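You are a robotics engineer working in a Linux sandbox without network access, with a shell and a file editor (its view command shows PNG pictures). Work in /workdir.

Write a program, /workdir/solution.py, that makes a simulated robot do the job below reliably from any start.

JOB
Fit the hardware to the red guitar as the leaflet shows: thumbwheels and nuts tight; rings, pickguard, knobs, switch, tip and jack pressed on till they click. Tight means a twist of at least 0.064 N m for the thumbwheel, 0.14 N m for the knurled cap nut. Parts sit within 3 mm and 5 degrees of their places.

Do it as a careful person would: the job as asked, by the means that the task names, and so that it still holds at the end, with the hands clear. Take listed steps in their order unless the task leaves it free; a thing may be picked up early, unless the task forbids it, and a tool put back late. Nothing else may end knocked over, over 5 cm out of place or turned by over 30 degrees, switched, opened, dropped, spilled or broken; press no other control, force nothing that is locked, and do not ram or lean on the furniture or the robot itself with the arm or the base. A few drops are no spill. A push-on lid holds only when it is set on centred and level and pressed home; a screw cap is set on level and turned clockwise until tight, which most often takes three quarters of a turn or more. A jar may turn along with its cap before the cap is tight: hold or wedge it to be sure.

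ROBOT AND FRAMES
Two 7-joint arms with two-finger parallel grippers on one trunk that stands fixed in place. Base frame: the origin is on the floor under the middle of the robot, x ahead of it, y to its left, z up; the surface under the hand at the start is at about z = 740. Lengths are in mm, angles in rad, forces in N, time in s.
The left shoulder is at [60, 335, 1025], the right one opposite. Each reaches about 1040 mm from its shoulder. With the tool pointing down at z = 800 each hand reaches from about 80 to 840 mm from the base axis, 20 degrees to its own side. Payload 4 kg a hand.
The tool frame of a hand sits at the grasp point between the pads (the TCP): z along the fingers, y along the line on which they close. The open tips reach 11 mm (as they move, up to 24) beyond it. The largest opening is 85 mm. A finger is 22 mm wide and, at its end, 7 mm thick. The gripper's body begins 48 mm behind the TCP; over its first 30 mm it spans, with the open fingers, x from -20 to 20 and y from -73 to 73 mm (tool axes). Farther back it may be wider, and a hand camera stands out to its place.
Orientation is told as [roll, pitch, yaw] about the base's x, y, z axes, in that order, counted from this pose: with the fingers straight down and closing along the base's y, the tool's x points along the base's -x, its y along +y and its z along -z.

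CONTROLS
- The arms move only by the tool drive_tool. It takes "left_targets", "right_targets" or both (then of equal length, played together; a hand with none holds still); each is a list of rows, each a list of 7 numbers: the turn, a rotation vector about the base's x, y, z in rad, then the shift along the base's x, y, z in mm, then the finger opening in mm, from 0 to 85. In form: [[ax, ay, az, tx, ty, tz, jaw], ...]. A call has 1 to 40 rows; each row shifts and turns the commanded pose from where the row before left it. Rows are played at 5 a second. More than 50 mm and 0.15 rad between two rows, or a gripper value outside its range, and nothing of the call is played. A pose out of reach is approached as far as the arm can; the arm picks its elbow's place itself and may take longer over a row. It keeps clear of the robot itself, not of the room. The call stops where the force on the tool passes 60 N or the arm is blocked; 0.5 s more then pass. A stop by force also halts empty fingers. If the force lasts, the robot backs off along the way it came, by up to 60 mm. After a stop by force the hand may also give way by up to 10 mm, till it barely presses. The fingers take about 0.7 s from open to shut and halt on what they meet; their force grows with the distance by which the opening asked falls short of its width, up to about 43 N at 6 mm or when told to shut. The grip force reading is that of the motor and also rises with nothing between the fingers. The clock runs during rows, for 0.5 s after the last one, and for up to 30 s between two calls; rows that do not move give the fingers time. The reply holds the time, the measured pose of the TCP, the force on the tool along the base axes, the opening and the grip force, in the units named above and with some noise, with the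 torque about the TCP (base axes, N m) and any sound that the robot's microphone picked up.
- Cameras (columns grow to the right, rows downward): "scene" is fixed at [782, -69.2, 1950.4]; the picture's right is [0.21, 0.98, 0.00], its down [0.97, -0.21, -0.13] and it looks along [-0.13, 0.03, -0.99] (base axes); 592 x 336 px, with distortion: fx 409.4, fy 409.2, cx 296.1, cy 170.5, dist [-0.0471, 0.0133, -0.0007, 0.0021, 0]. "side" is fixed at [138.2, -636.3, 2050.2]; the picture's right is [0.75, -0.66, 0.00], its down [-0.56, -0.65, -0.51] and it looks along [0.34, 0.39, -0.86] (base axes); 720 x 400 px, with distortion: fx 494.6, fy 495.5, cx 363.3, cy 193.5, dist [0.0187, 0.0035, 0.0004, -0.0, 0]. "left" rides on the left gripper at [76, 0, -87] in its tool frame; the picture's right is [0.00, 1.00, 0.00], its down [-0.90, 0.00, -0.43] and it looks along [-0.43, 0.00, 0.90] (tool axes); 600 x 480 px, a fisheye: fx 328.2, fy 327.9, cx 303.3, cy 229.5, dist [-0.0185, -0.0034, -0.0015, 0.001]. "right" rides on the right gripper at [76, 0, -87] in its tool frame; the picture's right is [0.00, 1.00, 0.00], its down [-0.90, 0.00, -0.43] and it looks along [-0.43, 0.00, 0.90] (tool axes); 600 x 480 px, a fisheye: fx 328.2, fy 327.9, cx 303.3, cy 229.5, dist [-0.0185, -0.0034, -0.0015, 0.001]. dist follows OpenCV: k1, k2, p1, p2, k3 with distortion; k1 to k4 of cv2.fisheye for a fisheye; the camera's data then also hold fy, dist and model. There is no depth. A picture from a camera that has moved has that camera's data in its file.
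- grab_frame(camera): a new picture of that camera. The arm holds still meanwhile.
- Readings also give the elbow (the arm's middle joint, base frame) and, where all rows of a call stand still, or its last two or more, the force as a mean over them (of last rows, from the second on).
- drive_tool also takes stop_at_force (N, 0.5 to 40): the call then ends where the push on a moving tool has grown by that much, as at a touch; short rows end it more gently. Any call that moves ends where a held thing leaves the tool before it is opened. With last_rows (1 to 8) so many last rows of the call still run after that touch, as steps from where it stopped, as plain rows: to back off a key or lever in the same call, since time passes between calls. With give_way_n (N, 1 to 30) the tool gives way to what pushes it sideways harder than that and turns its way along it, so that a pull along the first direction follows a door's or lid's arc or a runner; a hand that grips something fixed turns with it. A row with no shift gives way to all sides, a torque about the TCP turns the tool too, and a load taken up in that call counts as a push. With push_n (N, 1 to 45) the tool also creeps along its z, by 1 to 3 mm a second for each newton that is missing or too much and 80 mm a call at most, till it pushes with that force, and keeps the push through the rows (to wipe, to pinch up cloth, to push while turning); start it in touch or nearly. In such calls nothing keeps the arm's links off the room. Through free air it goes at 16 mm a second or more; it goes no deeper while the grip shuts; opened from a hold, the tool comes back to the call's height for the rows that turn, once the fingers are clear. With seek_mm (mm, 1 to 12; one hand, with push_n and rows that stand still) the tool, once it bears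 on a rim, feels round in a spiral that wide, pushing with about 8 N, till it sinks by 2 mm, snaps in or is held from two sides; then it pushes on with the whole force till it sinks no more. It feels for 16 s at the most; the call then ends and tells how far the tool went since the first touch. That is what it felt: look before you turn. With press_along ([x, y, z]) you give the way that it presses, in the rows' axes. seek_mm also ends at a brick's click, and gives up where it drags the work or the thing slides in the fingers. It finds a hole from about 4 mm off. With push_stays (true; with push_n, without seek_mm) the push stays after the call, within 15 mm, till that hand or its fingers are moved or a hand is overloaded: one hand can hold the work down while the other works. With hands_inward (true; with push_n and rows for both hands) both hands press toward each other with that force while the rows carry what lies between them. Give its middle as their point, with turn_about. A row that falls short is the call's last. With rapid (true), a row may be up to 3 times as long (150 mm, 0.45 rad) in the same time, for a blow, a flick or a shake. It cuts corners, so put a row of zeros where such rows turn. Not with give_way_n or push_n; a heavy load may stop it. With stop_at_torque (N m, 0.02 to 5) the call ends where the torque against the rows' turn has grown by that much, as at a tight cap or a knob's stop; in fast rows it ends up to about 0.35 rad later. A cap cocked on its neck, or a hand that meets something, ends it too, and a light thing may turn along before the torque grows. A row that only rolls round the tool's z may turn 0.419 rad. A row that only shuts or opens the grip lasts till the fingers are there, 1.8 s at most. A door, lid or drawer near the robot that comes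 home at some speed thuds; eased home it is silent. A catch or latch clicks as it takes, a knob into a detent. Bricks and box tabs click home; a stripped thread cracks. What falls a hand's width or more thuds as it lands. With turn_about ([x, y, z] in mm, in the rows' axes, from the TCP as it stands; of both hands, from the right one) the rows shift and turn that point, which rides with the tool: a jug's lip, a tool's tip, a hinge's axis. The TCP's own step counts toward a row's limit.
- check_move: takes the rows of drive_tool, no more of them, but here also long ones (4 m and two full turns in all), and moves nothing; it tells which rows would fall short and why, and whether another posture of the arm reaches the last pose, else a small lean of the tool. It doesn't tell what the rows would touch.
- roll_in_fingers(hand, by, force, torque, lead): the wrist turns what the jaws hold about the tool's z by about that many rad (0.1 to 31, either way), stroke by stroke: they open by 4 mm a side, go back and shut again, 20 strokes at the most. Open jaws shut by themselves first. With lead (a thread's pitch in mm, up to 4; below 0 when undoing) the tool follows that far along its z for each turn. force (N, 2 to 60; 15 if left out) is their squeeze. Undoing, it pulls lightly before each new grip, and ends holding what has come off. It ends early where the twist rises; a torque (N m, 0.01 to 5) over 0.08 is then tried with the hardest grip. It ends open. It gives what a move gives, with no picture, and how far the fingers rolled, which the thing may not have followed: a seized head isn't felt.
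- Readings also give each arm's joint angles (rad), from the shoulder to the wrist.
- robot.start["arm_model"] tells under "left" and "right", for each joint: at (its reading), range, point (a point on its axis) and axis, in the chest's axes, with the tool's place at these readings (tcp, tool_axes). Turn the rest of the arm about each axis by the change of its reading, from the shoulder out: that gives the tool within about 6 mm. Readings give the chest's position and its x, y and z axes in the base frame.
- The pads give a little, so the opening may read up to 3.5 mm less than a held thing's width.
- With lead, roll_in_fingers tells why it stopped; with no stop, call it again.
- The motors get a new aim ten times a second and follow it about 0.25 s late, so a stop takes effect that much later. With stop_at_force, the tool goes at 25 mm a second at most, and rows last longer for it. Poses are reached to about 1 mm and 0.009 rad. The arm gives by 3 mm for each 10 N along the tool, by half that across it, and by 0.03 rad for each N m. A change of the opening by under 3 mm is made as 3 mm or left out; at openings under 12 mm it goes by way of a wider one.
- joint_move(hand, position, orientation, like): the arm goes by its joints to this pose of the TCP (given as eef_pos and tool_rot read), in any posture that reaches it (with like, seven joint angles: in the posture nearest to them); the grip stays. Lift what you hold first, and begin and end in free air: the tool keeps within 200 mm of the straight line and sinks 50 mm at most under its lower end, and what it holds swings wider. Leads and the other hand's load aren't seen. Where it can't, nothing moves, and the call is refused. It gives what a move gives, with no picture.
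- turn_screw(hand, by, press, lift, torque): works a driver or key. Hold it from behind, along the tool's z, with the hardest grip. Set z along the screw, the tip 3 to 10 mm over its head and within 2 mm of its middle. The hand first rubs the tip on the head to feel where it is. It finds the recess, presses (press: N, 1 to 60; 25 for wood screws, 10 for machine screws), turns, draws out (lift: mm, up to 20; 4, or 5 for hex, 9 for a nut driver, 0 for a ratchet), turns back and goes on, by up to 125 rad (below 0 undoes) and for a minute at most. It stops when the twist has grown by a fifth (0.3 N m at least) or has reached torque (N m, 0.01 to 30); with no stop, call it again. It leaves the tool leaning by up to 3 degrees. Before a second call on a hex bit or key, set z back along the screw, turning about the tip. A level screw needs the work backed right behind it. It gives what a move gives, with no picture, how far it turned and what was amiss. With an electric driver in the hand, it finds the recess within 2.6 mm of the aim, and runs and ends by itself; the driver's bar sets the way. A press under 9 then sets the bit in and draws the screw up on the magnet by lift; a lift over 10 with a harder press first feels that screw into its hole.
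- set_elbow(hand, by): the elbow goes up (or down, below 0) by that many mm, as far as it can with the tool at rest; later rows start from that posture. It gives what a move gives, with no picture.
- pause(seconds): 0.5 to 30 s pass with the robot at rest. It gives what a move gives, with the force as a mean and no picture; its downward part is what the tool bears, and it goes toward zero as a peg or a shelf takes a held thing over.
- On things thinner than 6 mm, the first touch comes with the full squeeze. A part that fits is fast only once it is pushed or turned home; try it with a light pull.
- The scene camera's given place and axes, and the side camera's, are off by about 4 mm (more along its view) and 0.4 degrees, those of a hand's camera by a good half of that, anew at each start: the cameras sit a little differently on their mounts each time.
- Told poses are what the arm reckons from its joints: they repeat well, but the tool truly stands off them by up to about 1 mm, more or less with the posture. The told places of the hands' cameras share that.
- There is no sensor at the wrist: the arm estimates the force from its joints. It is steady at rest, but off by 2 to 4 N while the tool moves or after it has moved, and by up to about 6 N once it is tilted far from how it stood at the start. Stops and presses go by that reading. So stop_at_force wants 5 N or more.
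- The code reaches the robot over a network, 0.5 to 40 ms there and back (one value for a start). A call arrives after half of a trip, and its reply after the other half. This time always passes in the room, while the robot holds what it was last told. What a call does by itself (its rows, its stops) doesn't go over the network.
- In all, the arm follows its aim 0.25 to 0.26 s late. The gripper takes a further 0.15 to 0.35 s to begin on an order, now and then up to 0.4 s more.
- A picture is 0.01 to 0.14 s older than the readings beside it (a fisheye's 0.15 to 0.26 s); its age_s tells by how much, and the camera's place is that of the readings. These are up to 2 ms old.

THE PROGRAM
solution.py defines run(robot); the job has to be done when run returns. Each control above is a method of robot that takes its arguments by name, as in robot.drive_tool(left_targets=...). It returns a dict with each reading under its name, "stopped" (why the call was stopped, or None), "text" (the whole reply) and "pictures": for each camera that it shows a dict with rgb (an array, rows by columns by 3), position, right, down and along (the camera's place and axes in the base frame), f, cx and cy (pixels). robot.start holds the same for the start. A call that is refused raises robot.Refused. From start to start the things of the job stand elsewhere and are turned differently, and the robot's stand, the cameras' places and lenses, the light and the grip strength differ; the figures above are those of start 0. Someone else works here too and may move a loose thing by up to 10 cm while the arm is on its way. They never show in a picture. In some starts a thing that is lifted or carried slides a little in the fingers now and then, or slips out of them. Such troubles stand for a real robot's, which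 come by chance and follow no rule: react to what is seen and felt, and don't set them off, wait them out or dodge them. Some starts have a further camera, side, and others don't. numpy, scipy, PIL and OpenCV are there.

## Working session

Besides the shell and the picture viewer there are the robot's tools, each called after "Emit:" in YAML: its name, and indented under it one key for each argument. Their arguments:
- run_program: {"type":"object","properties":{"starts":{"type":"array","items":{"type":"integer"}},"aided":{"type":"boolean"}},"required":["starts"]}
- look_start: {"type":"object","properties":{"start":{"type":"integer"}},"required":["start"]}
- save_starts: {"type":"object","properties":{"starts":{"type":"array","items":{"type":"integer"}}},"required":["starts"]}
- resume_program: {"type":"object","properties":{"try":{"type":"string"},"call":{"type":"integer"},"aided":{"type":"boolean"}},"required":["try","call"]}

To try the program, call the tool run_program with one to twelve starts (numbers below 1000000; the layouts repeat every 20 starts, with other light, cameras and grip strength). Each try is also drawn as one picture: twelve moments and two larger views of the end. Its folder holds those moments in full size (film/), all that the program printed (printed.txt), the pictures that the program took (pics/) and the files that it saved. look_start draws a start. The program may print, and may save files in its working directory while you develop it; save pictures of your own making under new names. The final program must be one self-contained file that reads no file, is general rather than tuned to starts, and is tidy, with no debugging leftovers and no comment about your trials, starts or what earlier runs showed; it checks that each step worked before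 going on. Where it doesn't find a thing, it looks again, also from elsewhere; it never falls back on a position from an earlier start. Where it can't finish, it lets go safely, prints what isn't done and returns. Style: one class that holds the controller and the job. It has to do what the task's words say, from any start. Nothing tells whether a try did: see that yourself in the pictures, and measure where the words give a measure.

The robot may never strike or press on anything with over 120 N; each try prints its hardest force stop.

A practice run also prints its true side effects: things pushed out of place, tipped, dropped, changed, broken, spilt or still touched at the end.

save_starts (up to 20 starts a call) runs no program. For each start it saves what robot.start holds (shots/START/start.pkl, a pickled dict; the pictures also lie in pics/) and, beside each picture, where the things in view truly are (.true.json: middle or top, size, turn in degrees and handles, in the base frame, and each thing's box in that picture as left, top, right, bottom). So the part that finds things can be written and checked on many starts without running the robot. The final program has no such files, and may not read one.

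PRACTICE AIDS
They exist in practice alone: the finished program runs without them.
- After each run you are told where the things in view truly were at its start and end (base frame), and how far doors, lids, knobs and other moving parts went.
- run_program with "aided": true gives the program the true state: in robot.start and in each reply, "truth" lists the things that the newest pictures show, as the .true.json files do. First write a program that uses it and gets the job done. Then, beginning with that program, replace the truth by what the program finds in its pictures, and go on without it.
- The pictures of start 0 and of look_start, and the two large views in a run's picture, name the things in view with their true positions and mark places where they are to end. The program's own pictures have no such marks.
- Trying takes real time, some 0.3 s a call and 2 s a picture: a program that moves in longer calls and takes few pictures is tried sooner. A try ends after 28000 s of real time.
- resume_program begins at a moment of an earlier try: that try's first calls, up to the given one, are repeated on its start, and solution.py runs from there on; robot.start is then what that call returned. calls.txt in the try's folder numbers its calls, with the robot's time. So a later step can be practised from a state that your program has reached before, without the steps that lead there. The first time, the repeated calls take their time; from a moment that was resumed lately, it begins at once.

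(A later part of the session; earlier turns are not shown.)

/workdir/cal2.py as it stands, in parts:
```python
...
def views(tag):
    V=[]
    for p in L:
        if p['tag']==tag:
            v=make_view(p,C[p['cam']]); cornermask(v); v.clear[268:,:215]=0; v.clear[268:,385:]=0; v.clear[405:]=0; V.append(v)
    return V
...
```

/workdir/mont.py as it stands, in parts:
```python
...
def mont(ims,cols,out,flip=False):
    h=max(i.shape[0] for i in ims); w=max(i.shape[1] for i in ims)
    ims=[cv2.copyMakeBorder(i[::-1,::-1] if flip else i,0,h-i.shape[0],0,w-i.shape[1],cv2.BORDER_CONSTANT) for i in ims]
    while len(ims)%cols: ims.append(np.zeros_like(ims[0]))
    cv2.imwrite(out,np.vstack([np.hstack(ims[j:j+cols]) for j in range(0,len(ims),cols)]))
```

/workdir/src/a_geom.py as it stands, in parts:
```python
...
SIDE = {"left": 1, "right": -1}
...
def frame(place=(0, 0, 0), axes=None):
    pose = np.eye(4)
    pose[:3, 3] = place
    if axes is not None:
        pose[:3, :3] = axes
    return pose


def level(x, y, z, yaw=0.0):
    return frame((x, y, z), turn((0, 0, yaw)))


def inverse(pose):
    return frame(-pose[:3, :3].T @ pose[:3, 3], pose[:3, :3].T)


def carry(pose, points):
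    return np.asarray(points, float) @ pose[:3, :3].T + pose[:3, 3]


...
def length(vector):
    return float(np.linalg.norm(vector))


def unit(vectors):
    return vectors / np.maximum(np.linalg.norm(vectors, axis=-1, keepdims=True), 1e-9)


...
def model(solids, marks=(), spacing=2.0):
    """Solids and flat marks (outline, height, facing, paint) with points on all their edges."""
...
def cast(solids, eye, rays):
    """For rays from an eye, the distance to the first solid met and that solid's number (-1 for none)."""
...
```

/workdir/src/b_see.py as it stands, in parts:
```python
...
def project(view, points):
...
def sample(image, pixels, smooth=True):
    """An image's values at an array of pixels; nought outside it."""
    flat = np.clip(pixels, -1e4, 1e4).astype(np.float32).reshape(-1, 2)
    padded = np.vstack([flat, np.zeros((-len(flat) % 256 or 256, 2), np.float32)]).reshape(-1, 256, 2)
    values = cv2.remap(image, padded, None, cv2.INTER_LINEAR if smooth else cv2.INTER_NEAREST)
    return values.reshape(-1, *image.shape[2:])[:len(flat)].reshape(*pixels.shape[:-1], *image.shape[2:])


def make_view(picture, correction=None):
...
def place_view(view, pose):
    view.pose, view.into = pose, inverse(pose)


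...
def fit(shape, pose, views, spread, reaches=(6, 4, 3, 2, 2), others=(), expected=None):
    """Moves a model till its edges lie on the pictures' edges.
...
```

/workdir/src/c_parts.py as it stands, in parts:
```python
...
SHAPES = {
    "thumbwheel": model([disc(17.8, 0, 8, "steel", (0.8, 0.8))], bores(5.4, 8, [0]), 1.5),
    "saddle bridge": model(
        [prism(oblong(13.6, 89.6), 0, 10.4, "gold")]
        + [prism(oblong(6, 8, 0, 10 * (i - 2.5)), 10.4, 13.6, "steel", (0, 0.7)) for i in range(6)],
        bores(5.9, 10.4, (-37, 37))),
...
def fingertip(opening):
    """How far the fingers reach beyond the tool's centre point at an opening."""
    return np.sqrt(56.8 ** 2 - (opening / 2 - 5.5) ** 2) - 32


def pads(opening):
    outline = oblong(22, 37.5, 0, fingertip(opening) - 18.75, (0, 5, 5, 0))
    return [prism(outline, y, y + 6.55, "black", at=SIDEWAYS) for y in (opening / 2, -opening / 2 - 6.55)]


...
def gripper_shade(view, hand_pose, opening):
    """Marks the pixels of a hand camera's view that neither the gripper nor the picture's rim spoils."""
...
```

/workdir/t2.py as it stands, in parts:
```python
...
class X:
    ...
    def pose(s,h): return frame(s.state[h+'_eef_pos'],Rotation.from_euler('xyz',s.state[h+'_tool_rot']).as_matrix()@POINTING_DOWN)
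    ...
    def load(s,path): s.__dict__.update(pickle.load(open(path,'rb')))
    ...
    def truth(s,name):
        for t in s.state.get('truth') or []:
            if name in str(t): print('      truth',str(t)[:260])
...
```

```bash
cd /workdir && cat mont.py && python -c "
import pickle,cv2,numpy as np
L=pickle.load(open('runs/018_start20/log.pkl','rb'))
print([(l['tag'],l['cam'],l['tool'][:3,3].round().tolist()) for l in L])
ims=[cv2.resize(l['rgb'][:,:,::-1],(400,320),interpolation=cv2.INTER_AREA) for l in L]
while len(ims)%5: ims.append(ims[0]*0)
cv2.imwrite('v/a.png',np.vstack([np.hstack(ims[i:i+5]) for i in range(0,len(ims),5)]))
T=pickle.load(open('runs/018_start20/truth.pkl','rb'))
for t in T: print(t)
"
```

```text
import cv2,glob,numpy as np,sys
def mont(ims,cols,out,flip=False):
    h=max(i.shape[0] for i in ims); w=max(i.shape[1] for i in ims)
    ims=[cv2.copyMakeBorder(i[::-1,::-1] if flip else i,0,h-i.shape[0],0,w-i.shape[1],cv2.BORDER_CONSTANT) for i in ims]
    while len(ims)%cols: ims.append(np.zeros_like(ims[0]))
    cv2.imwrite(out,np.vstack([np.hstack(ims[j:j+cols]) for j in range(0,len(ims),cols)]))
[('start', 'left', [469.0, 275.0, 1042.0]), ('start', 'right', [442.0, -129.0, 1102.0]), ('mid', 'right', [450.0, -40.0, 980.0]), ('mid', 'right', [600.0, -40.0, 980.0]), ('side', 'right', [806.0, -382.0, 930.0]), ('side', 'right', [676.0, -382.0, 930.0]), ('side', 'right', [546.0, -382.0, 930.0]), ('side', 'right', [546.0, -552.0, 930.0]), ('side', 'right', [676.0, -552.0, 930.0]), ('side', 'right', [692.0, -552.0, 929.0]), ('mid', 'left', [450.0, 40.0, 979.0]), ('mid', 'left', [600.0, 41.0, 980.0]), ('side', 'left', [806.0, 279.0, 930.0]), ('side', 'left', [676.0, 278.0, 930.0]), ('side', 'left', [546.0, 278.0, 930.0]), ('side', 'left', [546.0, 448.0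, 930.0]), ('side', 'left', [676.0, 449.0, 930.0]), ('side', 'left', [806.0, 448.0, 930.0])]
{'name': 'painted guitar', 'centre': [676.0, -52.0, 773.0], 'size': [415.0, 320.0, 67.0], 'yaw': -89.0, 'tilt': 0, 'foot_top_z': [740.0, 807.0]}
{'name': 'covered pickup', 'centre': [501.0, 391.0, 763.0], 'size': [38.0, 70.0, 30.0], 'yaw': 115.0, 'tilt': 0, 'foot_top_z': [748.0, 778.0]}
{'name': 'twin-coil pickup', 'centre': [653.0, 370.0, 763.0], 'size': [38.0, 70.0, 30.0], 'yaw': -128.0, 'tilt': 0, 'foot_top_z': [748.0, 778.0]}
{'name': 'slim pickup', 'centre': [534.0, 260.0, 763.0], 'size': [18.0, 70.0, 30.0], 'yaw': -54.0, 'tilt': 0, 'foot_top_z': [748.0, 778.0]}
{'name': 'control plate', 'centre': [711.0, 218.0, 764.0], 'size': [150.0, 32.0, 33.0], 'yaw': 0.0, 'tilt': 0, 'foot_top_z': [748.0, 781.0]}
{'name': 'saddle bridge', 'centre': [556.0, -325.0, 755.0], 'size': [14.0, 90.0, 14.0], 'yaw': -90.0, 'tilt': 0, 'foot_top_z': [748.0, 761.0]}
{'name': 'tailpiece bar', 'centre': [875.0, -352.0, 748.0], 'size': [19.0, 106.0, 17.0], 'yaw': -148.0, 'tilt': 0, 'foot_top_z': [740.0, 757.0]}
{'name': 'pickup ring', 'centre': [693.0, 498.0, 744.0], 'size': [47.0, 90.0, 8.0], 'yaw': -87.0, 'tilt': 0, 'foot_top_z': [740.0, 748.0]}
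{'name': 'pickup ring', 'centre': [654.0, 292.0, 752.0], 'size': [47.0, 90.0, 8.0], 'yaw': -90.0, 'tilt': 0, 'foot_top_z': [748.0, 756.0]}
{'name': 'control knob', 'centre': [639.0, -385.0, 756.0], 'size': [22.0, 22.0, 17.0], 'yaw': -90.0, 'tilt': 0, 'foot_top_z': [748.0, 765.0]}
{'name': 'control knob', 'centre': [743.0, -406.0, 756.0], 'size': [22.0, 22.0, 17.0], 'yaw': -174.0, 'tilt': 0, 'foot_top_z': [748.0, 765.0]}
{'name': 'control knob', 'centre': [522.0, -551.0, 748.0], 'size': [22.0, 22.0, 17.0], 'yaw': 158.0, 'tilt': 0, 'foot_top_z': [740.0, 757.0]}
{'name': 'pickguard', 'centre': [813.0, 311.0, 752.0], 'size': [115.0, 50.0, 12.0], 'yaw': -166.0, 'tilt': 10, 'foot_top_z': [736.0, 768.0]}
{'name': 'thumbwheel', 'centre': [558.0, -366.0, 752.0], 'size': [18.0, 18.0, 8.0], 'yaw': 158.0, 'tilt': 0, 'foot_top_z': [748.0, 756.0]}
{'name': 'knurled cap nut', 'centre': [803.0, -448.0, 755.0], 'size': [21.0, 21.0, 14.0], 'yaw': -134.0, 'tilt': 0, 'foot_top_z': [748.0, 762.0]}
{'name': 'thumbwheel', 'centre': [580.0, -430.0, 752.0], 'size': [18.0, 18.0, 8.0], 'yaw': -153.0, 'tilt': 0, 'foot_top_z': [748.0, 756.0]}
```

View /workdir/v/a.png

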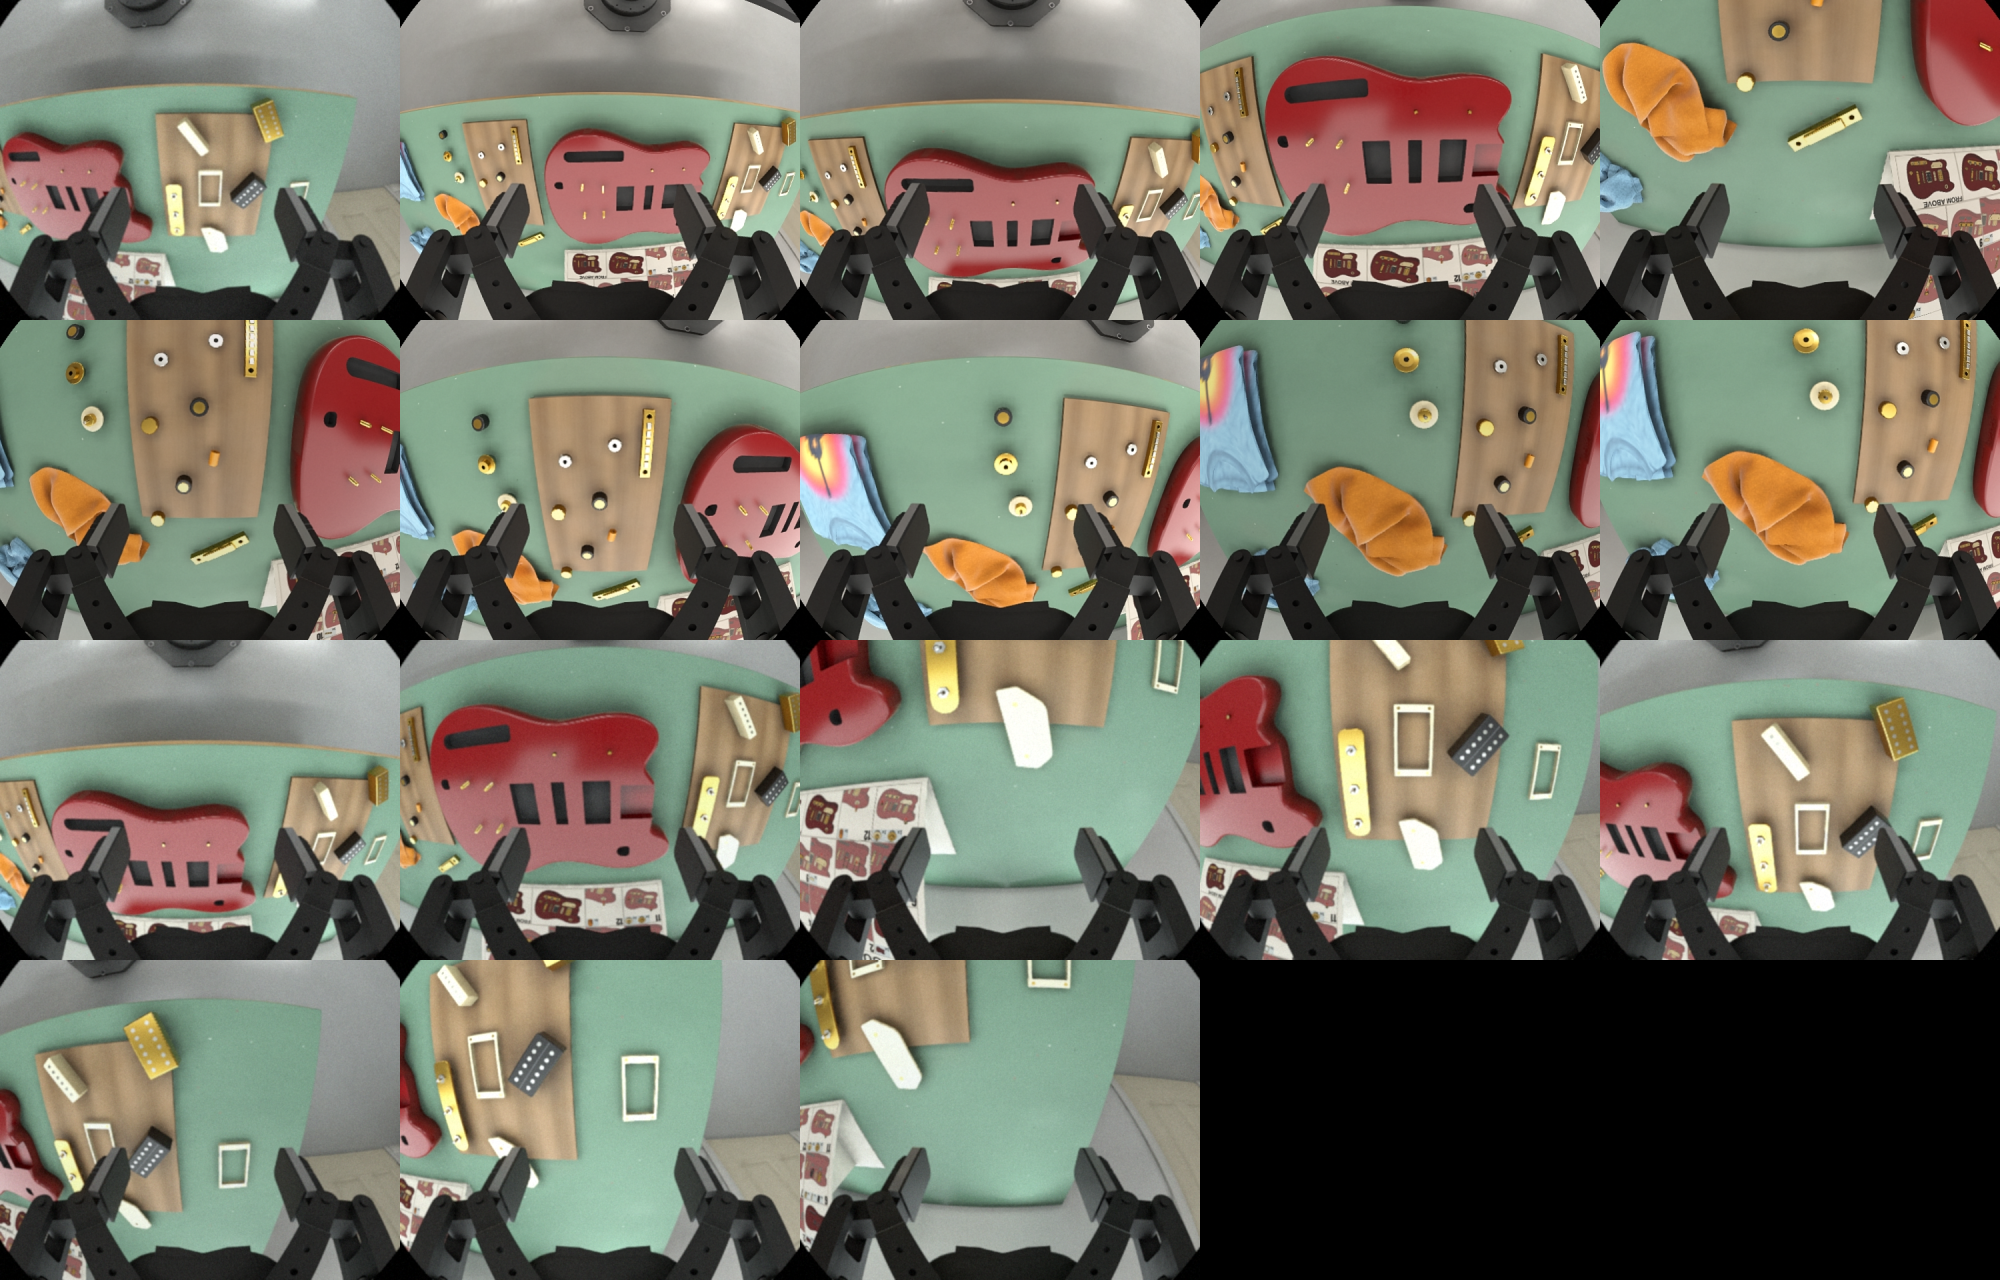

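```bash
cd /workdir && cat >> src/c_parts.py <<'EOF'


def camera_mount(views, told, opening):
    """Where a hand's camera truly sits, from the finger pads in several of its pictures."""
    view = SimpleNamespace(**vars(views[0]))
    view.image = np.median([v.image for v in views], 0).astype(np.float32)
    view.clear = np.ones_like(view.clear)
    place_view(view, told)
    shape = model(pads(opening), spacing=1.5)
    shape.edges[:, 12] = 0
    shape.edges = shape.edges[shape.edges[:, 2] > fingertip(opening) - 34]
    lever = np.eye(6)
    lever[3:, :3] = np.cross(told[:3, 3] - shape.middle, np.eye(3)).T
    spread = lever @ np.diag(np.repeat([0.004, 3.0], 3) ** 2) @ lever.T
    error, share = max((fit(shape, frame((x, y, 0)), [view, view], spread, (8, 5, 3, 2, 2), expected=np.eye(4))
                        for x in (-4, 0, 4) for y in (-3, 0, 3)), key=lambda result: result[1])
    return inverse(error) @ told, share
EOF
cat > prep.py <<'EOF'
from dev import *
import sys,time
out={}
for s in range(20,40):
    d=glob.glob('runs/01[89]_start%d'%s)[0]
    L=pickle.load(open(d+'/log.pkl','rb')); T=pickle.load(open(d+'/truth.pkl','rb'))
    V=[]
    for h in SIDE:
        l=[p for p in L if p['cam']==h]
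        vs=[make_view(p) for p in l]
        told=inverse(l[0]['tool'])@l[0]['pose']
        m,sh=camera_mount([v for v,p in zip(vs,l) if p['tag']=='side'],told,l[-1]['jaw'])
        print(s,h,round(sh,2),(m[:3,3]-told[:3,3]).round(1),end=' | ')
        for p in l: p['pose']=p['tool']@m
    print()
    pickle.dump((L,T),open('v/survey%d.pkl'%s,'wb'))
EOF
time python prep.py
cat >> dev.py <<'EOF'
def viewof(p):
    v=make_view(p); place_view(v,p['pose']); gripper_shade(v,p['tool'],p['jaw']); v.tag=p['tag']; v.cam=p['cam']; return v
def survey(s):
    L,T=pickle.load(open('/workdir/v/survey%d.pkl'%s,'rb')); return [viewof(p) for p in L],T
EOF
```

```text
20 left 0.85 [-0.1 -0.   1.9] | 20 right 0.93 [-1.8  1.4  2.1] | 
21 left 0.92 [ 1.1  0.2 -5.2] | 21 right 0.91 [-1.5  1.3  3.4] | 
22 left 0.91 [-0.4  0.9 -1.3] | 22 right 0.94 [-0.4  2.5  3.8] | 
23 left 0.91 [ 3.8 -0.6 -6.2] | 23 right 0.93 [-2.1 -1.3  0.3] | 
24 left 0.9 [1.8 3.  0.3] | 24 right 0.87 [-0.4 -0.8 -1.6] | 
25 left 0.88 [-3.3  0.6  6.3] | 25 right 0.9 [1.2 1.1 2.3] | 
26 left 0.89 [-3.3 -0.  -1.3] | 26 right 0.93 [-2.6  1.7  2.1] | 
27 left 0.93 [-0.7  0.9  5.4] | 27 right 0.88 [ 0.5 -1.9  1.3] | 
28 left 0.84 [-1.1 -0.3  3.7] | 28 right 0.86 [-2.6  2.5  3. ] | 
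29 left 0.88 [ 0.4  2.  -0.4] | 29 right 0.93 [ 1.9  0.9 -0.8] | 
30 left 0.91 [-3.6 -1.6  2.9] | 30 right 0.91 [-2.3  1.  -2.9] | 
31 left 0.89 [-2.8 -0.5  0.4] | 31 right 0.92 [-0.9  0.7 -1.1] | 
32 left 0.92 [ 0.2  0.9 -2.1] | 32 right 0.93 [-0.8  1.4 -0.5] | 
33 left 0.9 [-2.5 -0.  -0.3] | 33 right 0.88 [-0.5 -2.5  0.8] | 
34 left 0.88 [-0.4  0.6  3.5] | 34 right 0.93 [-0.8 -1.1  1.6] | 
35 left 0.92 [ 0.5  0.1 -1.6] | 35 right 0.92 [ 1.1 -1.1 -6.3] | 
36 left 0.89 [-1.5  0.6 -2.3] | 36 right 0.92 [-1.6  0.1 -2.7] | 
37 left 0.88 [-2.1  0.2  4.4] | 37 right 0.79 [2.  2.  0.6] | 
38 left 0.91 [-1.3 -1.8  1. ] | 38 right 0.93 [-2.6 -0.3  5.7] | 
39 left 0.88 [-2.2  0.8  4.9] | 39 right 0.88 [-0.3  1.3 -0.2] | 
real	0m7.908s
user	0m7.398s
sys	0m0.614s
```

```bash
cd /workdir && cat > o1.py <<'EOF'
from dev import *
import sys
def ortho(V,z,res=2.0):
    xs=np.arange(200,1000,res); ys=np.arange(-760,760,res)
    X,Y=np.meshgrid(xs,ys,indexing='ij'); P=np.c_[X.ravel(),Y.ravel(),np.full(X.size,z)]
    best=np.zeros(len(P)); img=np.zeros((len(P),3),np.float32)
    for v in V:
        to=P-v.pose[:3,3]; d=np.linalg.norm(to,axis=1); w=(-to[:,2]/d)**3/d
        uv=project(v,P); w*=sample(v.clear,uv,False)
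        m=w>best; best[m]=w[m]; img[m]=sample(v.image,uv[m])
    return img.reshape(*X.shape,3)[::-1,::-1]
ims=[]
for s in map(int,sys.argv[1:]):
    V,T=survey(s); im=ortho(V,748)[:,:,::-1].clip(0,255).astype(np.uint8).copy(); cv2.putText(im,str(s),(5,25),0,.8,(255,255,255),2); ims.append(im)
mont(ims,2,'v/a.png')
EOF
python o1.py 20 21 22 23 24 25 26 27
```

```text
(no output)
```

View /workdir/v/a.png

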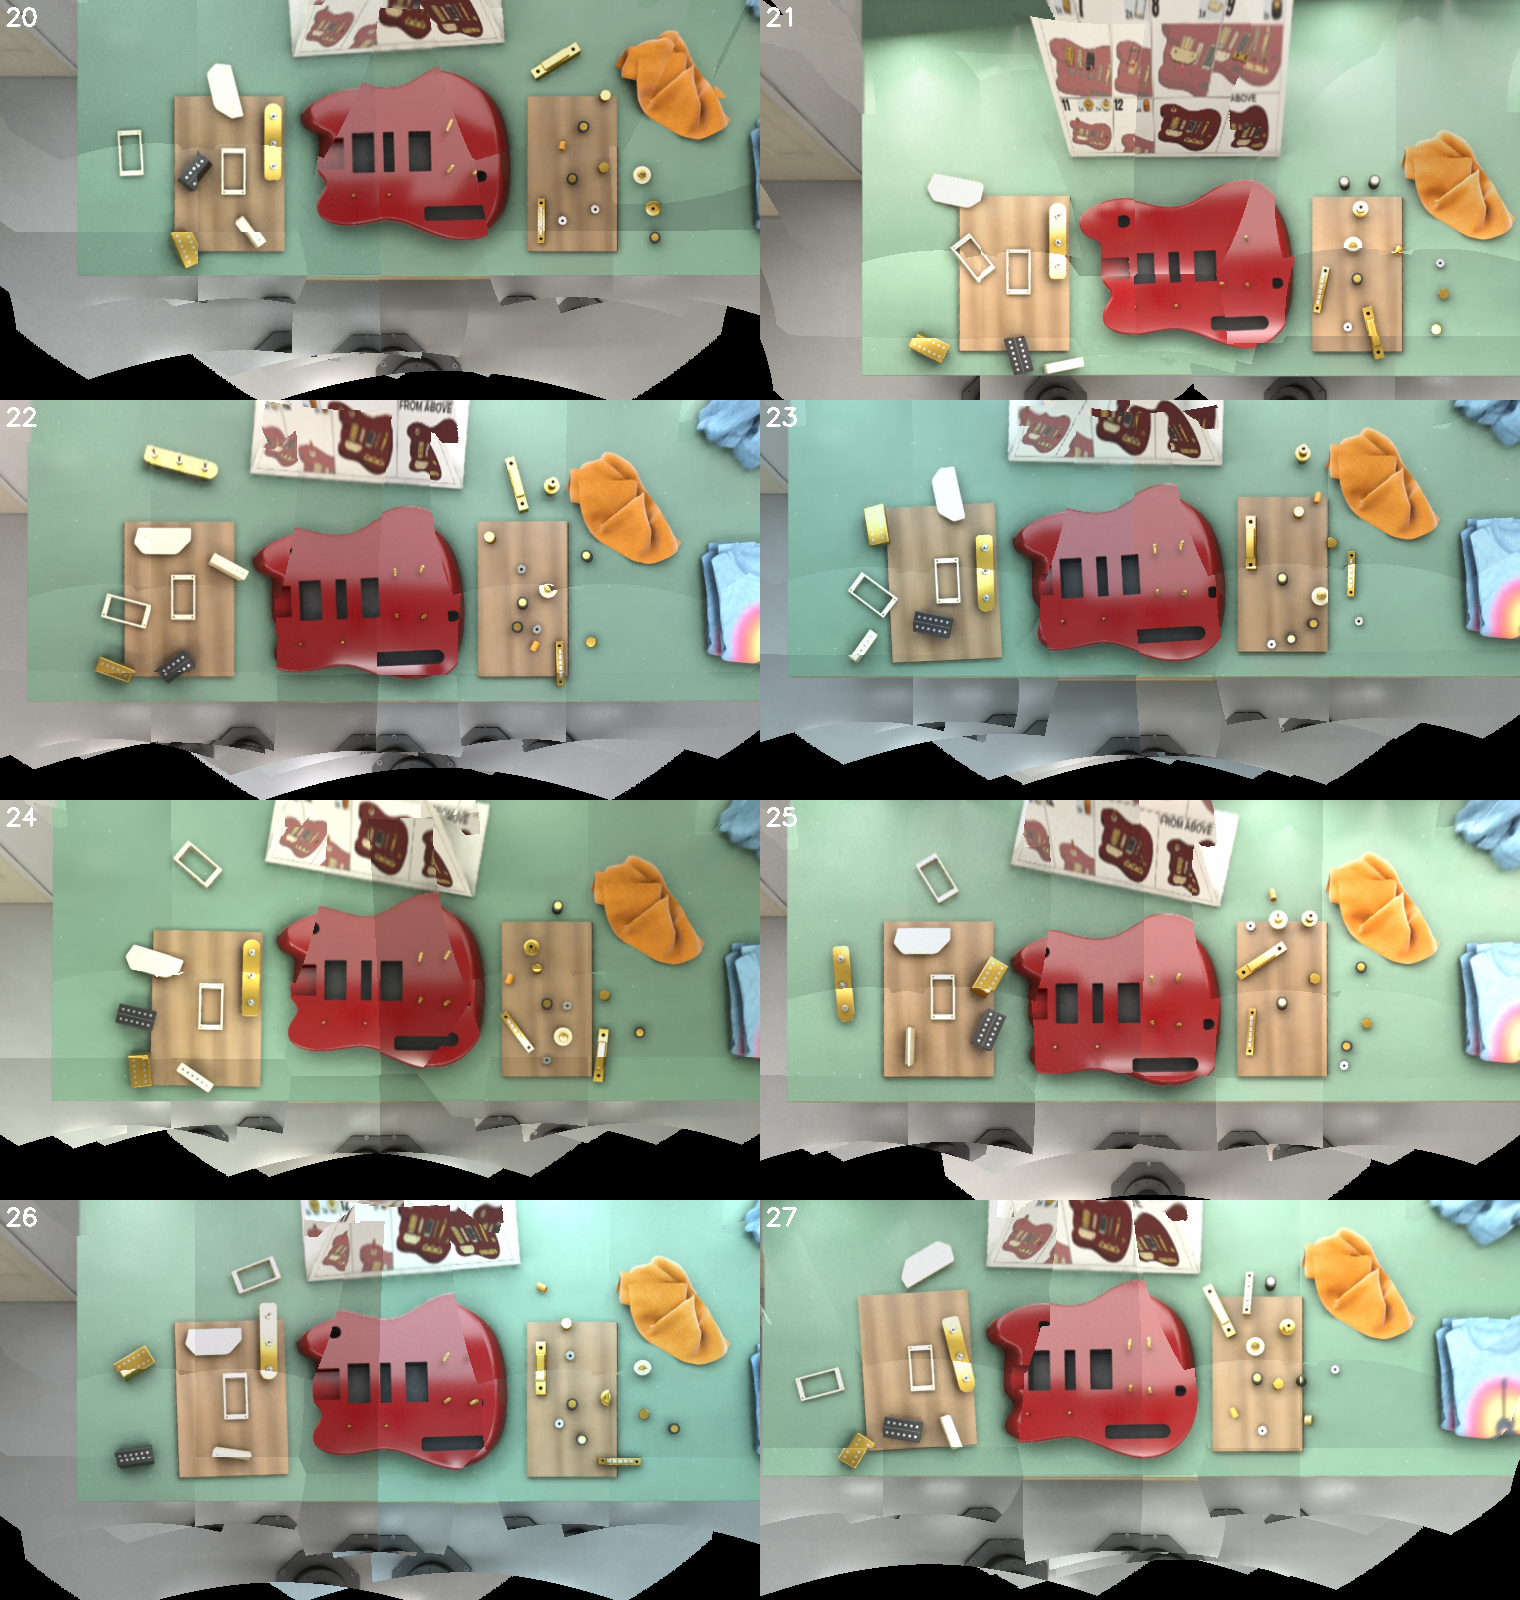

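```bash
cd /workdir && python o1.py 28 29 30 31 32 33 && cp v/a.png v/b.png && python o1.py 34 35 36 37 38 39
```

```text
(no output)
```

View /workdir/v/b.png

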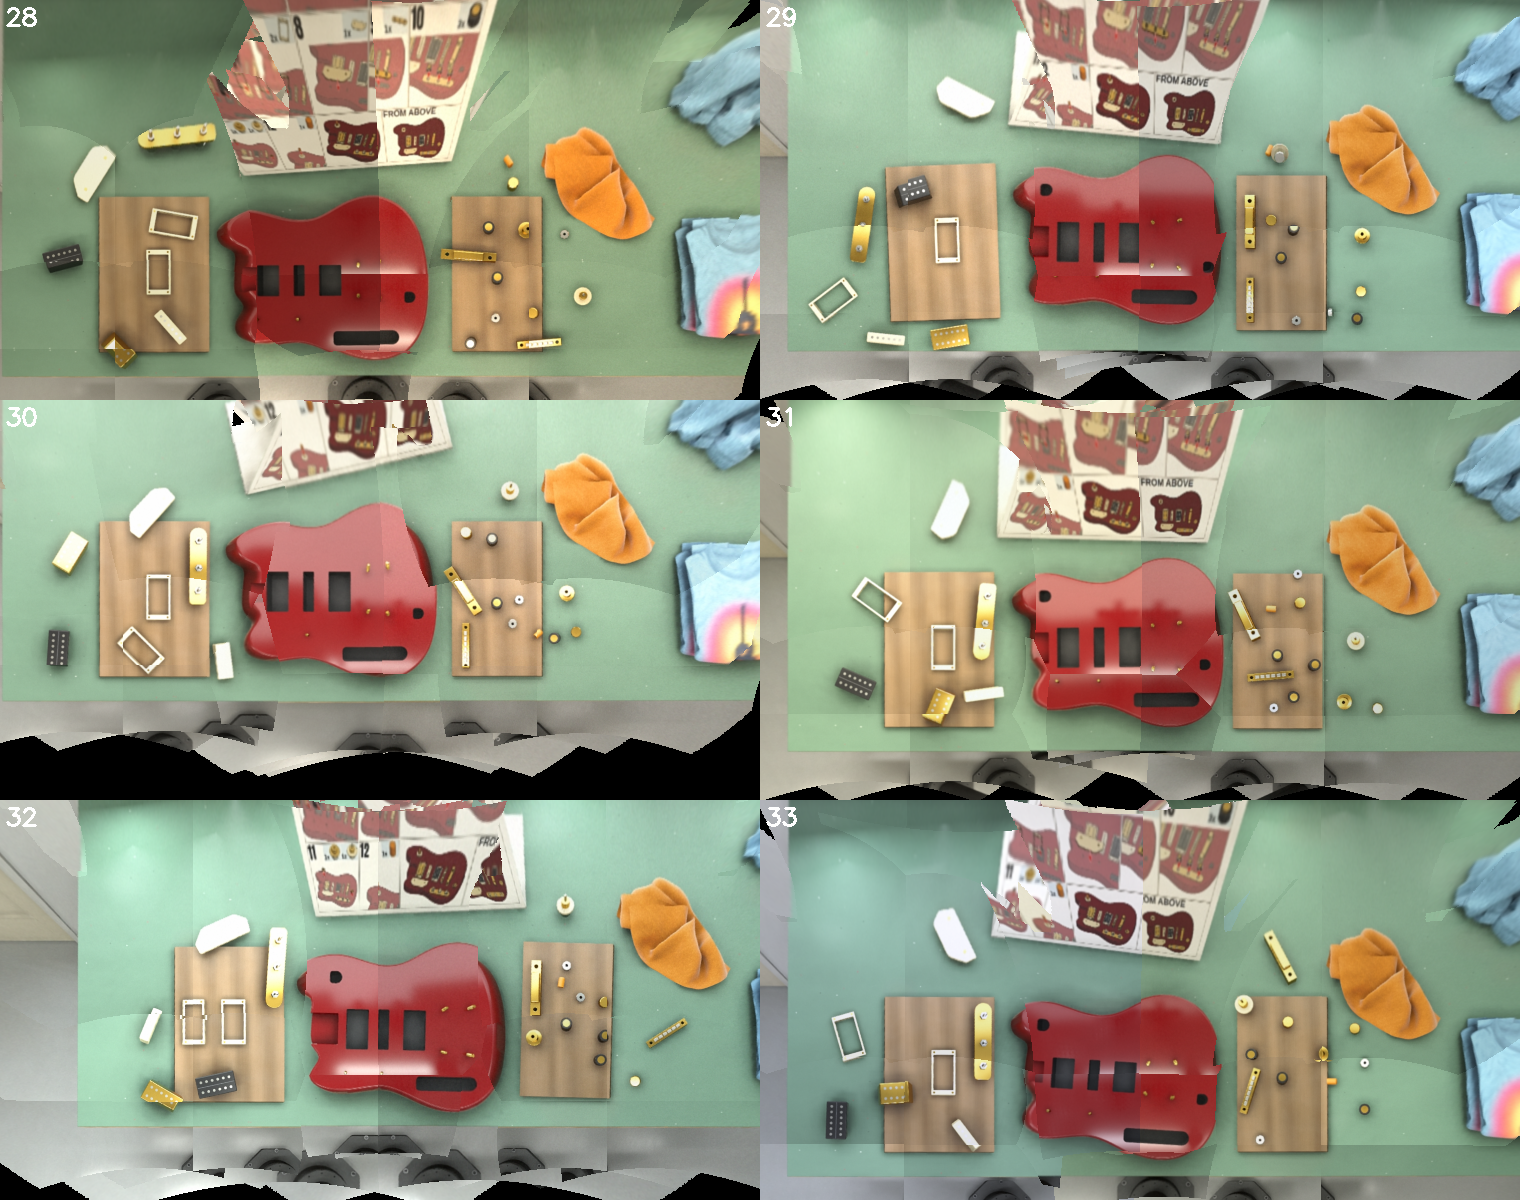

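View /workdir/v/a.png

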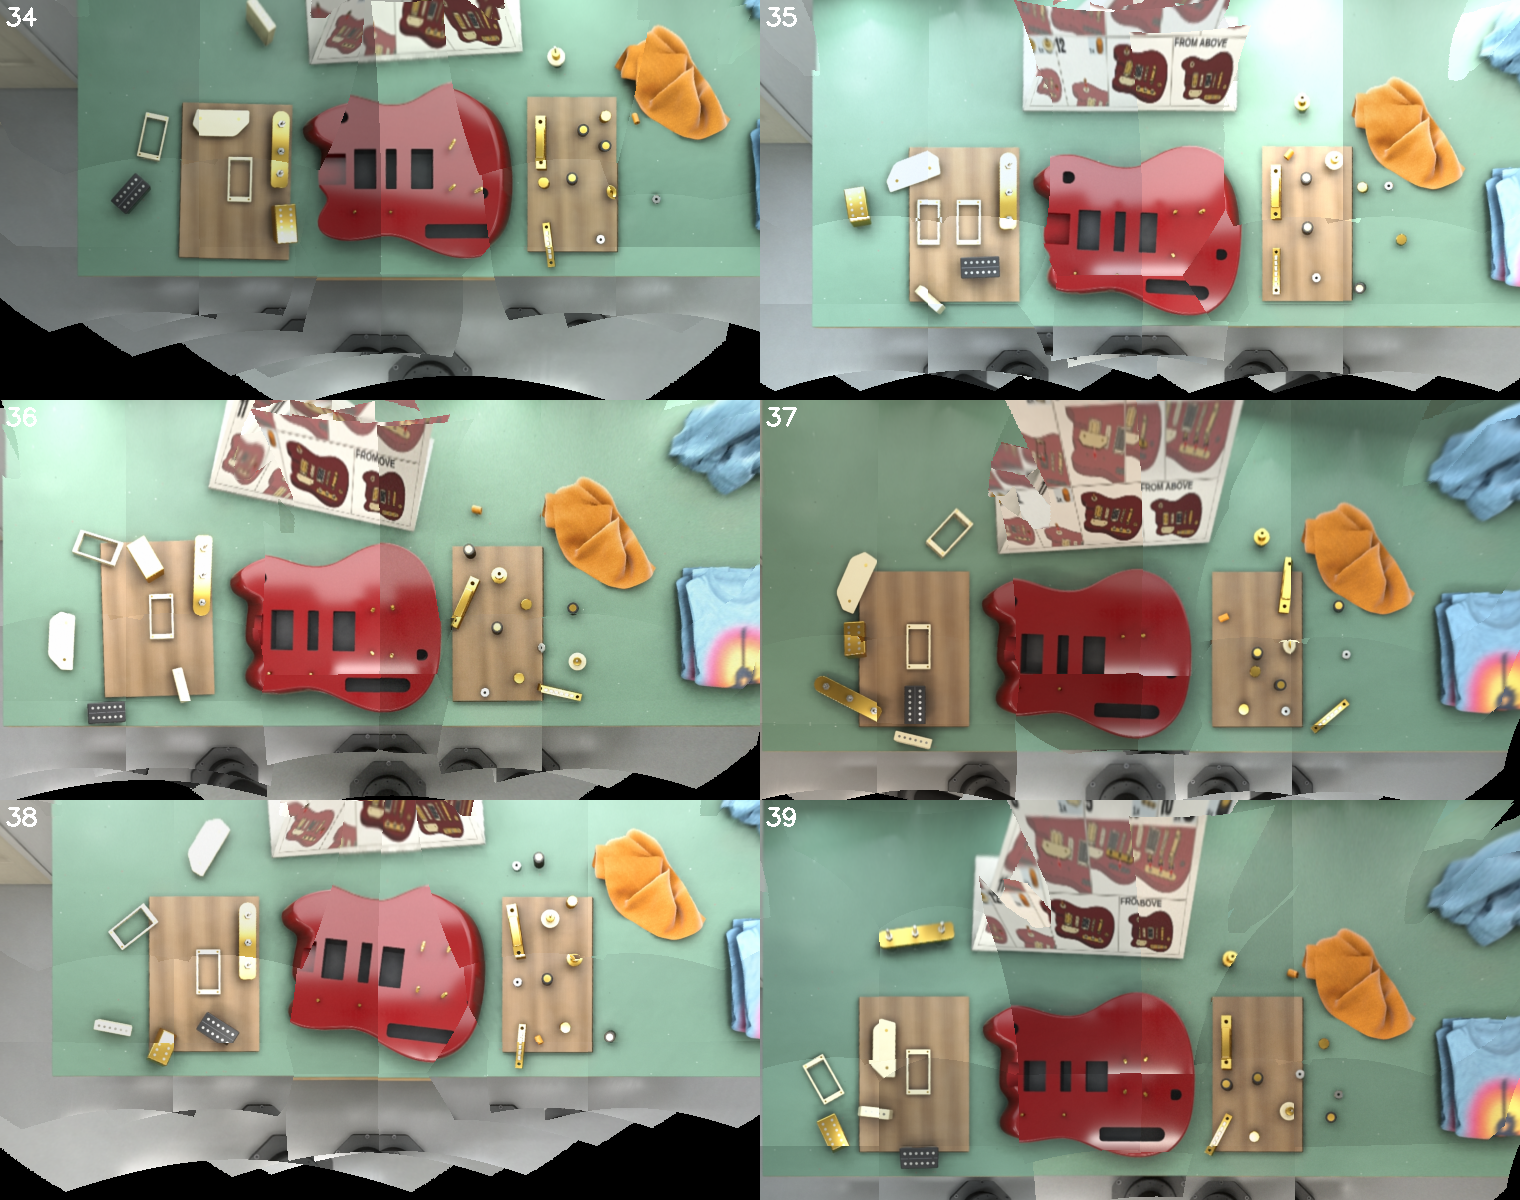

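```bash
cd /workdir && cat > o2.py <<'EOF'
from dev import *
import sys
S={}
def feat(v):
    L=np.log(v.image+12); return np.dstack([L[...,0]-L[...,1],L[...,2]-L[...,1],L[...,1]])
for s in range(20,40):
    V,T=survey(s)
    G=level(*T[0]['centre'][:2],784,np.radians(T[0]['yaw']))@level(4.06,-.48,0,.0083)
    for v in V:
        if v.tag=='start': continue
        F=feat(v); m=(v.clear>0)&(F[...,0]<-0.1)&(F[...,1]<0.02)&(F[...,2]>4.3)
        ref=np.median(F[m],0); S.setdefault('ref',[]).append(ref[None]); F=F-ref
        # table & wood
        def add(k,P):
            uv=project(v,P); ok=(sample(v.clear,uv,False)>0)&((v.pose[2,3]-P[:,2])>0.6*np.linalg.norm(P-v.pose[:3,3],axis=1)); S.setdefault(k,[]).append(sample(F,uv[ok]))
        r=np.random.rand(300,2)
        gx,gy=T[0]['centre'][:2]
        add('table',np.c_[gx-170+r[:,0]*380,gy+np.where(r[:,1]>.5,450+(r[:,1]-.5)*250,-440-r[:,1]*100),np.full(300,740)])
        add('wood',np.c_[gx-150+r[:,0]*250,gy+np.where(r[:,1]>.5,280+(r[:,1]-.5)*250,-280-r[:,1]*250),np.full(300,748)])
        add('red',carry(G,np.c_[-100+r[:100,0]*250,50+r[:100,1]*55,np.zeros(100)]))
        for t in T[1:]:
            if t['tilt']>1: continue
            sh=SHAPES[t['name'].replace('knurled ','')]; P=level(*t['centre'][:2],t['foot_top_z'][0],np.radians(t['yaw']))
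            c=carry(P,sh.middle); 
            if v.pose[2,3]-c[2]<0.75*length(c-v.pose[:3,3]): continue
            pts=carry(P,sh.middle+(np.random.rand(150,3)-.5)*(sh.corners.max(0)-sh.corners.min(0)-4))
            uv=project(v,pts); ok=sample(v.clear,uv,False)>0
            eye=carry(inverse(P),v.pose[:3,3]); rays=unit(carry(inverse(P),pts)-eye)
            so=sh.solids+sh.marks; d,w=cast(so,eye,rays)
            for i in set(w[ok])-{-1}:
                if so[i].paint: S.setdefault(so[i].paint,[]).append(sample(F,uv[ok&(w==i)]))
S={k:np.vstack(x) for k,x in S.items()}
pickle.dump(S,open('v/cols.pkl','wb'))
ims=[]
for k,x in S.items():
    print(k,len(x),np.percentile(x,[2,15,50,85,98],axis=0).T.round(2).tolist())
    if k=='ref': continue
    for (i,j,ri,rj) in ((0,1,(-.4,1.6),(-1.4,.6)),(2,1,(-2.2,1),(-1.4,.6)),(2,0,(-2.2,1),(-.4,1.6))):
        H=np.histogram2d(x[:,j],x[:,i],100,[rj,ri])[0][::-1]; H=np.log1p(H/H.max()*300); im=cv2.applyColorMap((H/H.max()*255).astype(np.uint8),cv2.COLORMAP_INFERNO)
        im=cv2.resize(im,(200,200),interpolation=0); im[::20,::20]=255; cv2.putText(im,k+' '+'abl'[i]+'abl'[j],(3,14),0,.5,(255,255,255)); ims.append(im)
mont(ims,9,'v/a.png')
EOF
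python o2.py
```

```text
ref 320 [[-0.29, -0.23, -0.2, -0.17, -0.15], [-0.25, -0.18, -0.14, -0.11, -0.08], [4.95, 5.1, 5.25, 5.36, 5.46]]
table 28692 [[-0.02, -0.01, 0.0, 0.2, 0.62], [-0.68, -0.04, -0.0, 0.01, 0.11], [-0.75, -0.21, -0.0, 0.07, 0.26]]
wood 39782 [[0.19, 0.32, 0.36, 0.38, 0.41], [-0.44, -0.13, -0.09, -0.04, 0.12], [-0.82, -0.3, -0.13, -0.01, 0.31]]
red 9071 [[0.49, 0.54, 0.62, 1.25, 1.43], [0.12, 0.13, 0.14, 0.16, 0.18], [-1.36, -1.12, -0.31, -0.17, -0.07]]
gold 50849 [[0.16, 0.2, 0.3, 0.4, 0.53], [-0.79, -0.61, -0.37, 0.07, 0.15], [-0.77, -0.33, 0.08, 0.32, 0.43]]
bore 4025 [[0.14, 0.19, 0.22, 0.38, 0.55], [-0.92, -0.57, 0.07, 0.13, 0.18], [-1.66, -1.18, -0.55, -0.07, 0.22]]
black 29106 [[0.06, 0.19, 0.23, 0.33, 0.4], [-0.28, -0.1, 0.05, 0.13, 0.15], [-1.54, -1.19, -0.71, -0.34, 0.07]]
steel 27706 [[0.15, 0.18, 0.21, 0.25, 0.33], [-0.2, 0.04, 0.1, 0.14, 0.2], [-0.54, -0.13, 0.13, 0.31, 0.42]]
cream 16613 [[0.16, 0.19, 0.22, 0.27, 0.35], [-0.13, -0.08, 0.06, 0.13, 0.17], [-0.5, -0.05, 0.26, 0.4, 0.46]]
```

View /workdir/v/a.png

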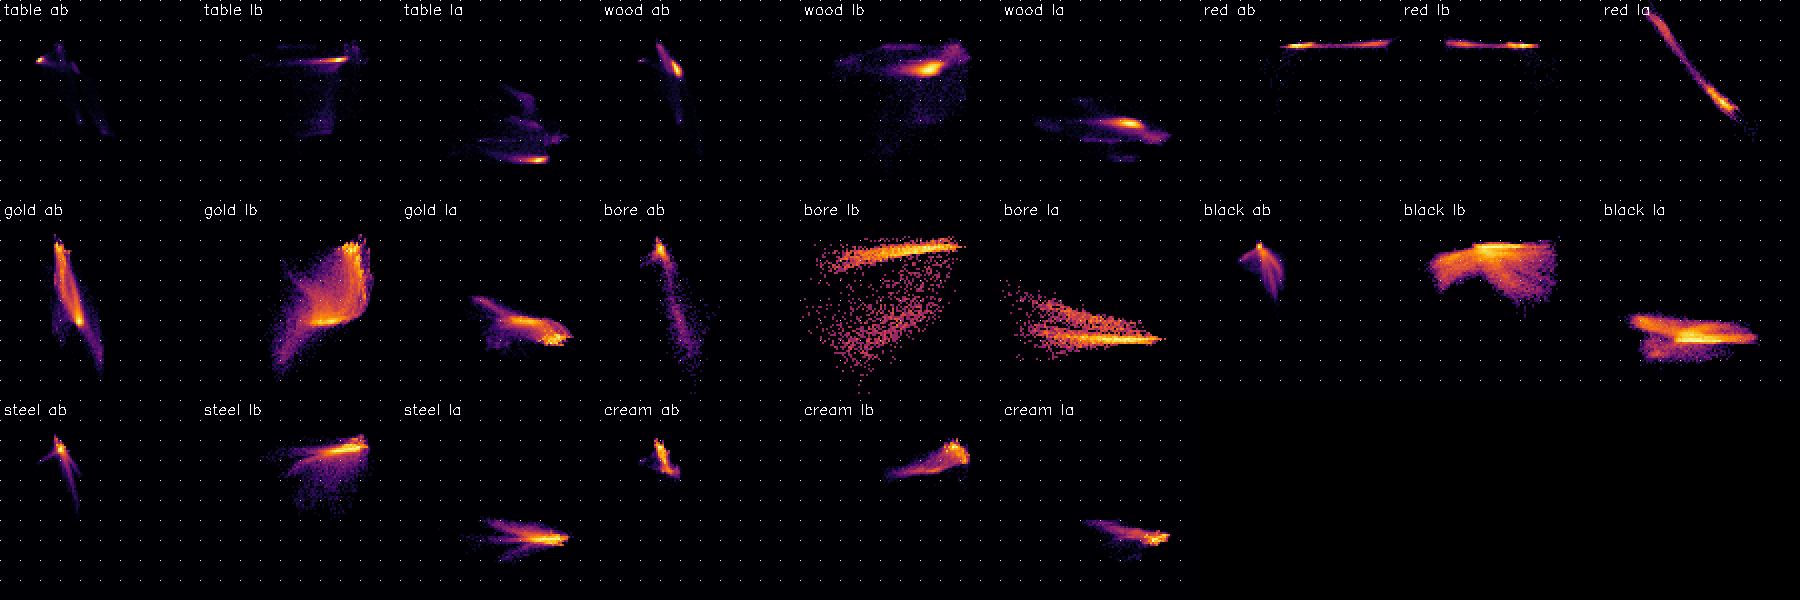

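```bash
cd /workdir && cat > src/ca_tint.py <<'EOF'


# Colours, as the logarithms of red over green, of blue over green and of green, counted from the table's.
# Each tint is a chain of colours, from shade to glare, with the tolerance around it.

TINTS = {
    "table": ([(0.0, 0.0, -1.1), (0.0, 0.0, 0.22), (0.07, 0.04, 0.36)], (0.04, 0.04, 0.1)),
    "wood": ([(0.4, -0.14, -0.9), (0.37, -0.1, -0.15), (0.33, -0.05, 0.05)], (0.032, 0.05, 0.1)),
    "red": ([(1.2, 0.14, -1.7), (1.45, 0.14, -1.3), (0.9, 0.14, -0.7), (0.55, 0.14, -0.22), (0.37, 0.14, 0.1)],
            (0.06, 0.06, 0.25)),
    "gold": ([(0.55, -0.9, -0.9), (0.38, -0.6, -0.3), (0.2, -0.55, -0.4), (0.33, -0.55, 0.15), (0.22, -0.2, 0.3),
              (0.2, 0.12, 0.4)], (0.08, 0.15, 0.2)),
    "black": ([(0.3, 0.0, -1.6), (0.15, 0.05, -1.4), (0.22, 0.11, -0.9), (0.21, 0.13, -0.45)], (0.08, 0.08, 0.2)),
    "steel": ([(0.21, 0.11, -0.5), (0.21, 0.12, 0.45)], (0.07, 0.07, 0.15)),
    "cream": ([(0.27, -0.09, -0.25), (0.25, -0.05, 0.15), (0.21, 0.12, 0.45), (0.21, 0.1, 0.1)], (0.05, 0.07, 0.12)),
    "orange": ([(0.8, -0.8, -0.8), (0.62, -0.7, -0.15), (0.42, -0.4, 0.2), (0.35, -0.15, 0.25)], (0.07, 0.14, 0.15)),
}
PAINTS = list(TINTS) + ["thing"]
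TINT_LOW, TINT_STEP, TINT_STEPS = np.array([-0.5, -1.4, -2.2]), np.array([0.0125, 0.02, 0.1]), (170, 100, 32)


def tint_table():
    """For every colour, how well it suits each paint; "thing" is whatever isn't table, board or guitar."""
    colours = TINT_LOW + TINT_STEP * (np.indices(TINT_STEPS).reshape(3, -1).T + 0.5)
    suits = []
    for chain, tolerance in TINTS.values():
        points, chain = colours / tolerance, np.divide(chain, tolerance)
        off = np.inf
        for start, way in zip(chain, np.diff(chain, axis=0)):
            along = np.clip((points - start) @ way / (way @ way), 0, 1)
            off = np.minimum(off, np.sum((points - start - along[:, None] * way) ** 2, 1))
        suits.append(np.exp(-0.5 * off))
    suits = np.array(suits).T
    ground = suits[:, :3] / (suits[:, :3].sum(1) + 0.4 * suits[:, 3:].max(1) + 0.03)[:, None]
    thing = 1 - ground.sum(1, keepdims=True)
    table = np.c_[ground, thing * np.sqrt(suits[:, 3:]), thing]
    return np.round(255 * table).astype(np.uint8).T.reshape(len(PAINTS), -1)


TINT_TABLE = tint_table()


def read_tints(view):
    """Gives each pixel of a view its place in the table of tints."""
    red, green, blue = np.moveaxis(np.log(view.image + 12), -1, 0)
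    colours = np.dstack([red - green, blue - green, green])
    table = (view.clear > 0) & (colours[..., 0] < -0.1) & (colours[..., 1] < 0.02) & (green > 4.3)
    colours -= np.median(colours[table], 0) if table.sum() > 1500 else (-0.2, -0.14, 5.25)
    steps = np.clip((colours - TINT_LOW) / TINT_STEP, 0, np.subtract(TINT_STEPS, 1)).astype(int)
    view.tints = np.ravel_multi_index(np.moveaxis(steps, -1, 0), TINT_STEPS).astype(np.float32)
    view.tints[view.clear == 0] = 0


def tints_at(view, points):
    """The places in the table of tints of what a view shows at some points; nought where it shows nothing."""
    return sample(view.tints, project(view, points), False).astype(int)


def suit(paint, tints):
    return TINT_TABLE[PAINTS.index(paint)][tints] / np.float32(255)
EOF
sed -i 's/gripper_shade(v,p\[.tool.\],p\[.jaw.\]); v.tag/gripper_shade(v,p["tool"],p["jaw"]); read_tints(v); v.tag/' dev.py
cat > o3.py <<'EOF'
import time; t=time.time()
from dev import *
print(time.time()-t)
import sys
ims=[]
for a in sys.argv[1:]:
    s,i=map(int,a.split(':')); V,T=survey(s); v=V[i]; t=v.tints.astype(int)
    ims.append(v.image[:400,:,::-1].astype(np.uint8))
    ims.append((np.dstack([suit('thing',t),suit('thing',t)+.3*suit('wood',t),suit('thing',t)+.4*suit('red',t)+.3*suit('wood',t)])*(t>0)[...,None]*255).clip(0,255).astype(np.uint8)[:400])
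    ims.append((np.dstack([suit('black',t),suit('gold',t),suit('orange',t)])*255).astype(np.uint8)[:400])
mont(ims,3,'v/a.png')
EOF
python o3.py 35:5 26:5 37:14 28:5
```

```text
1.1259486675262451
```

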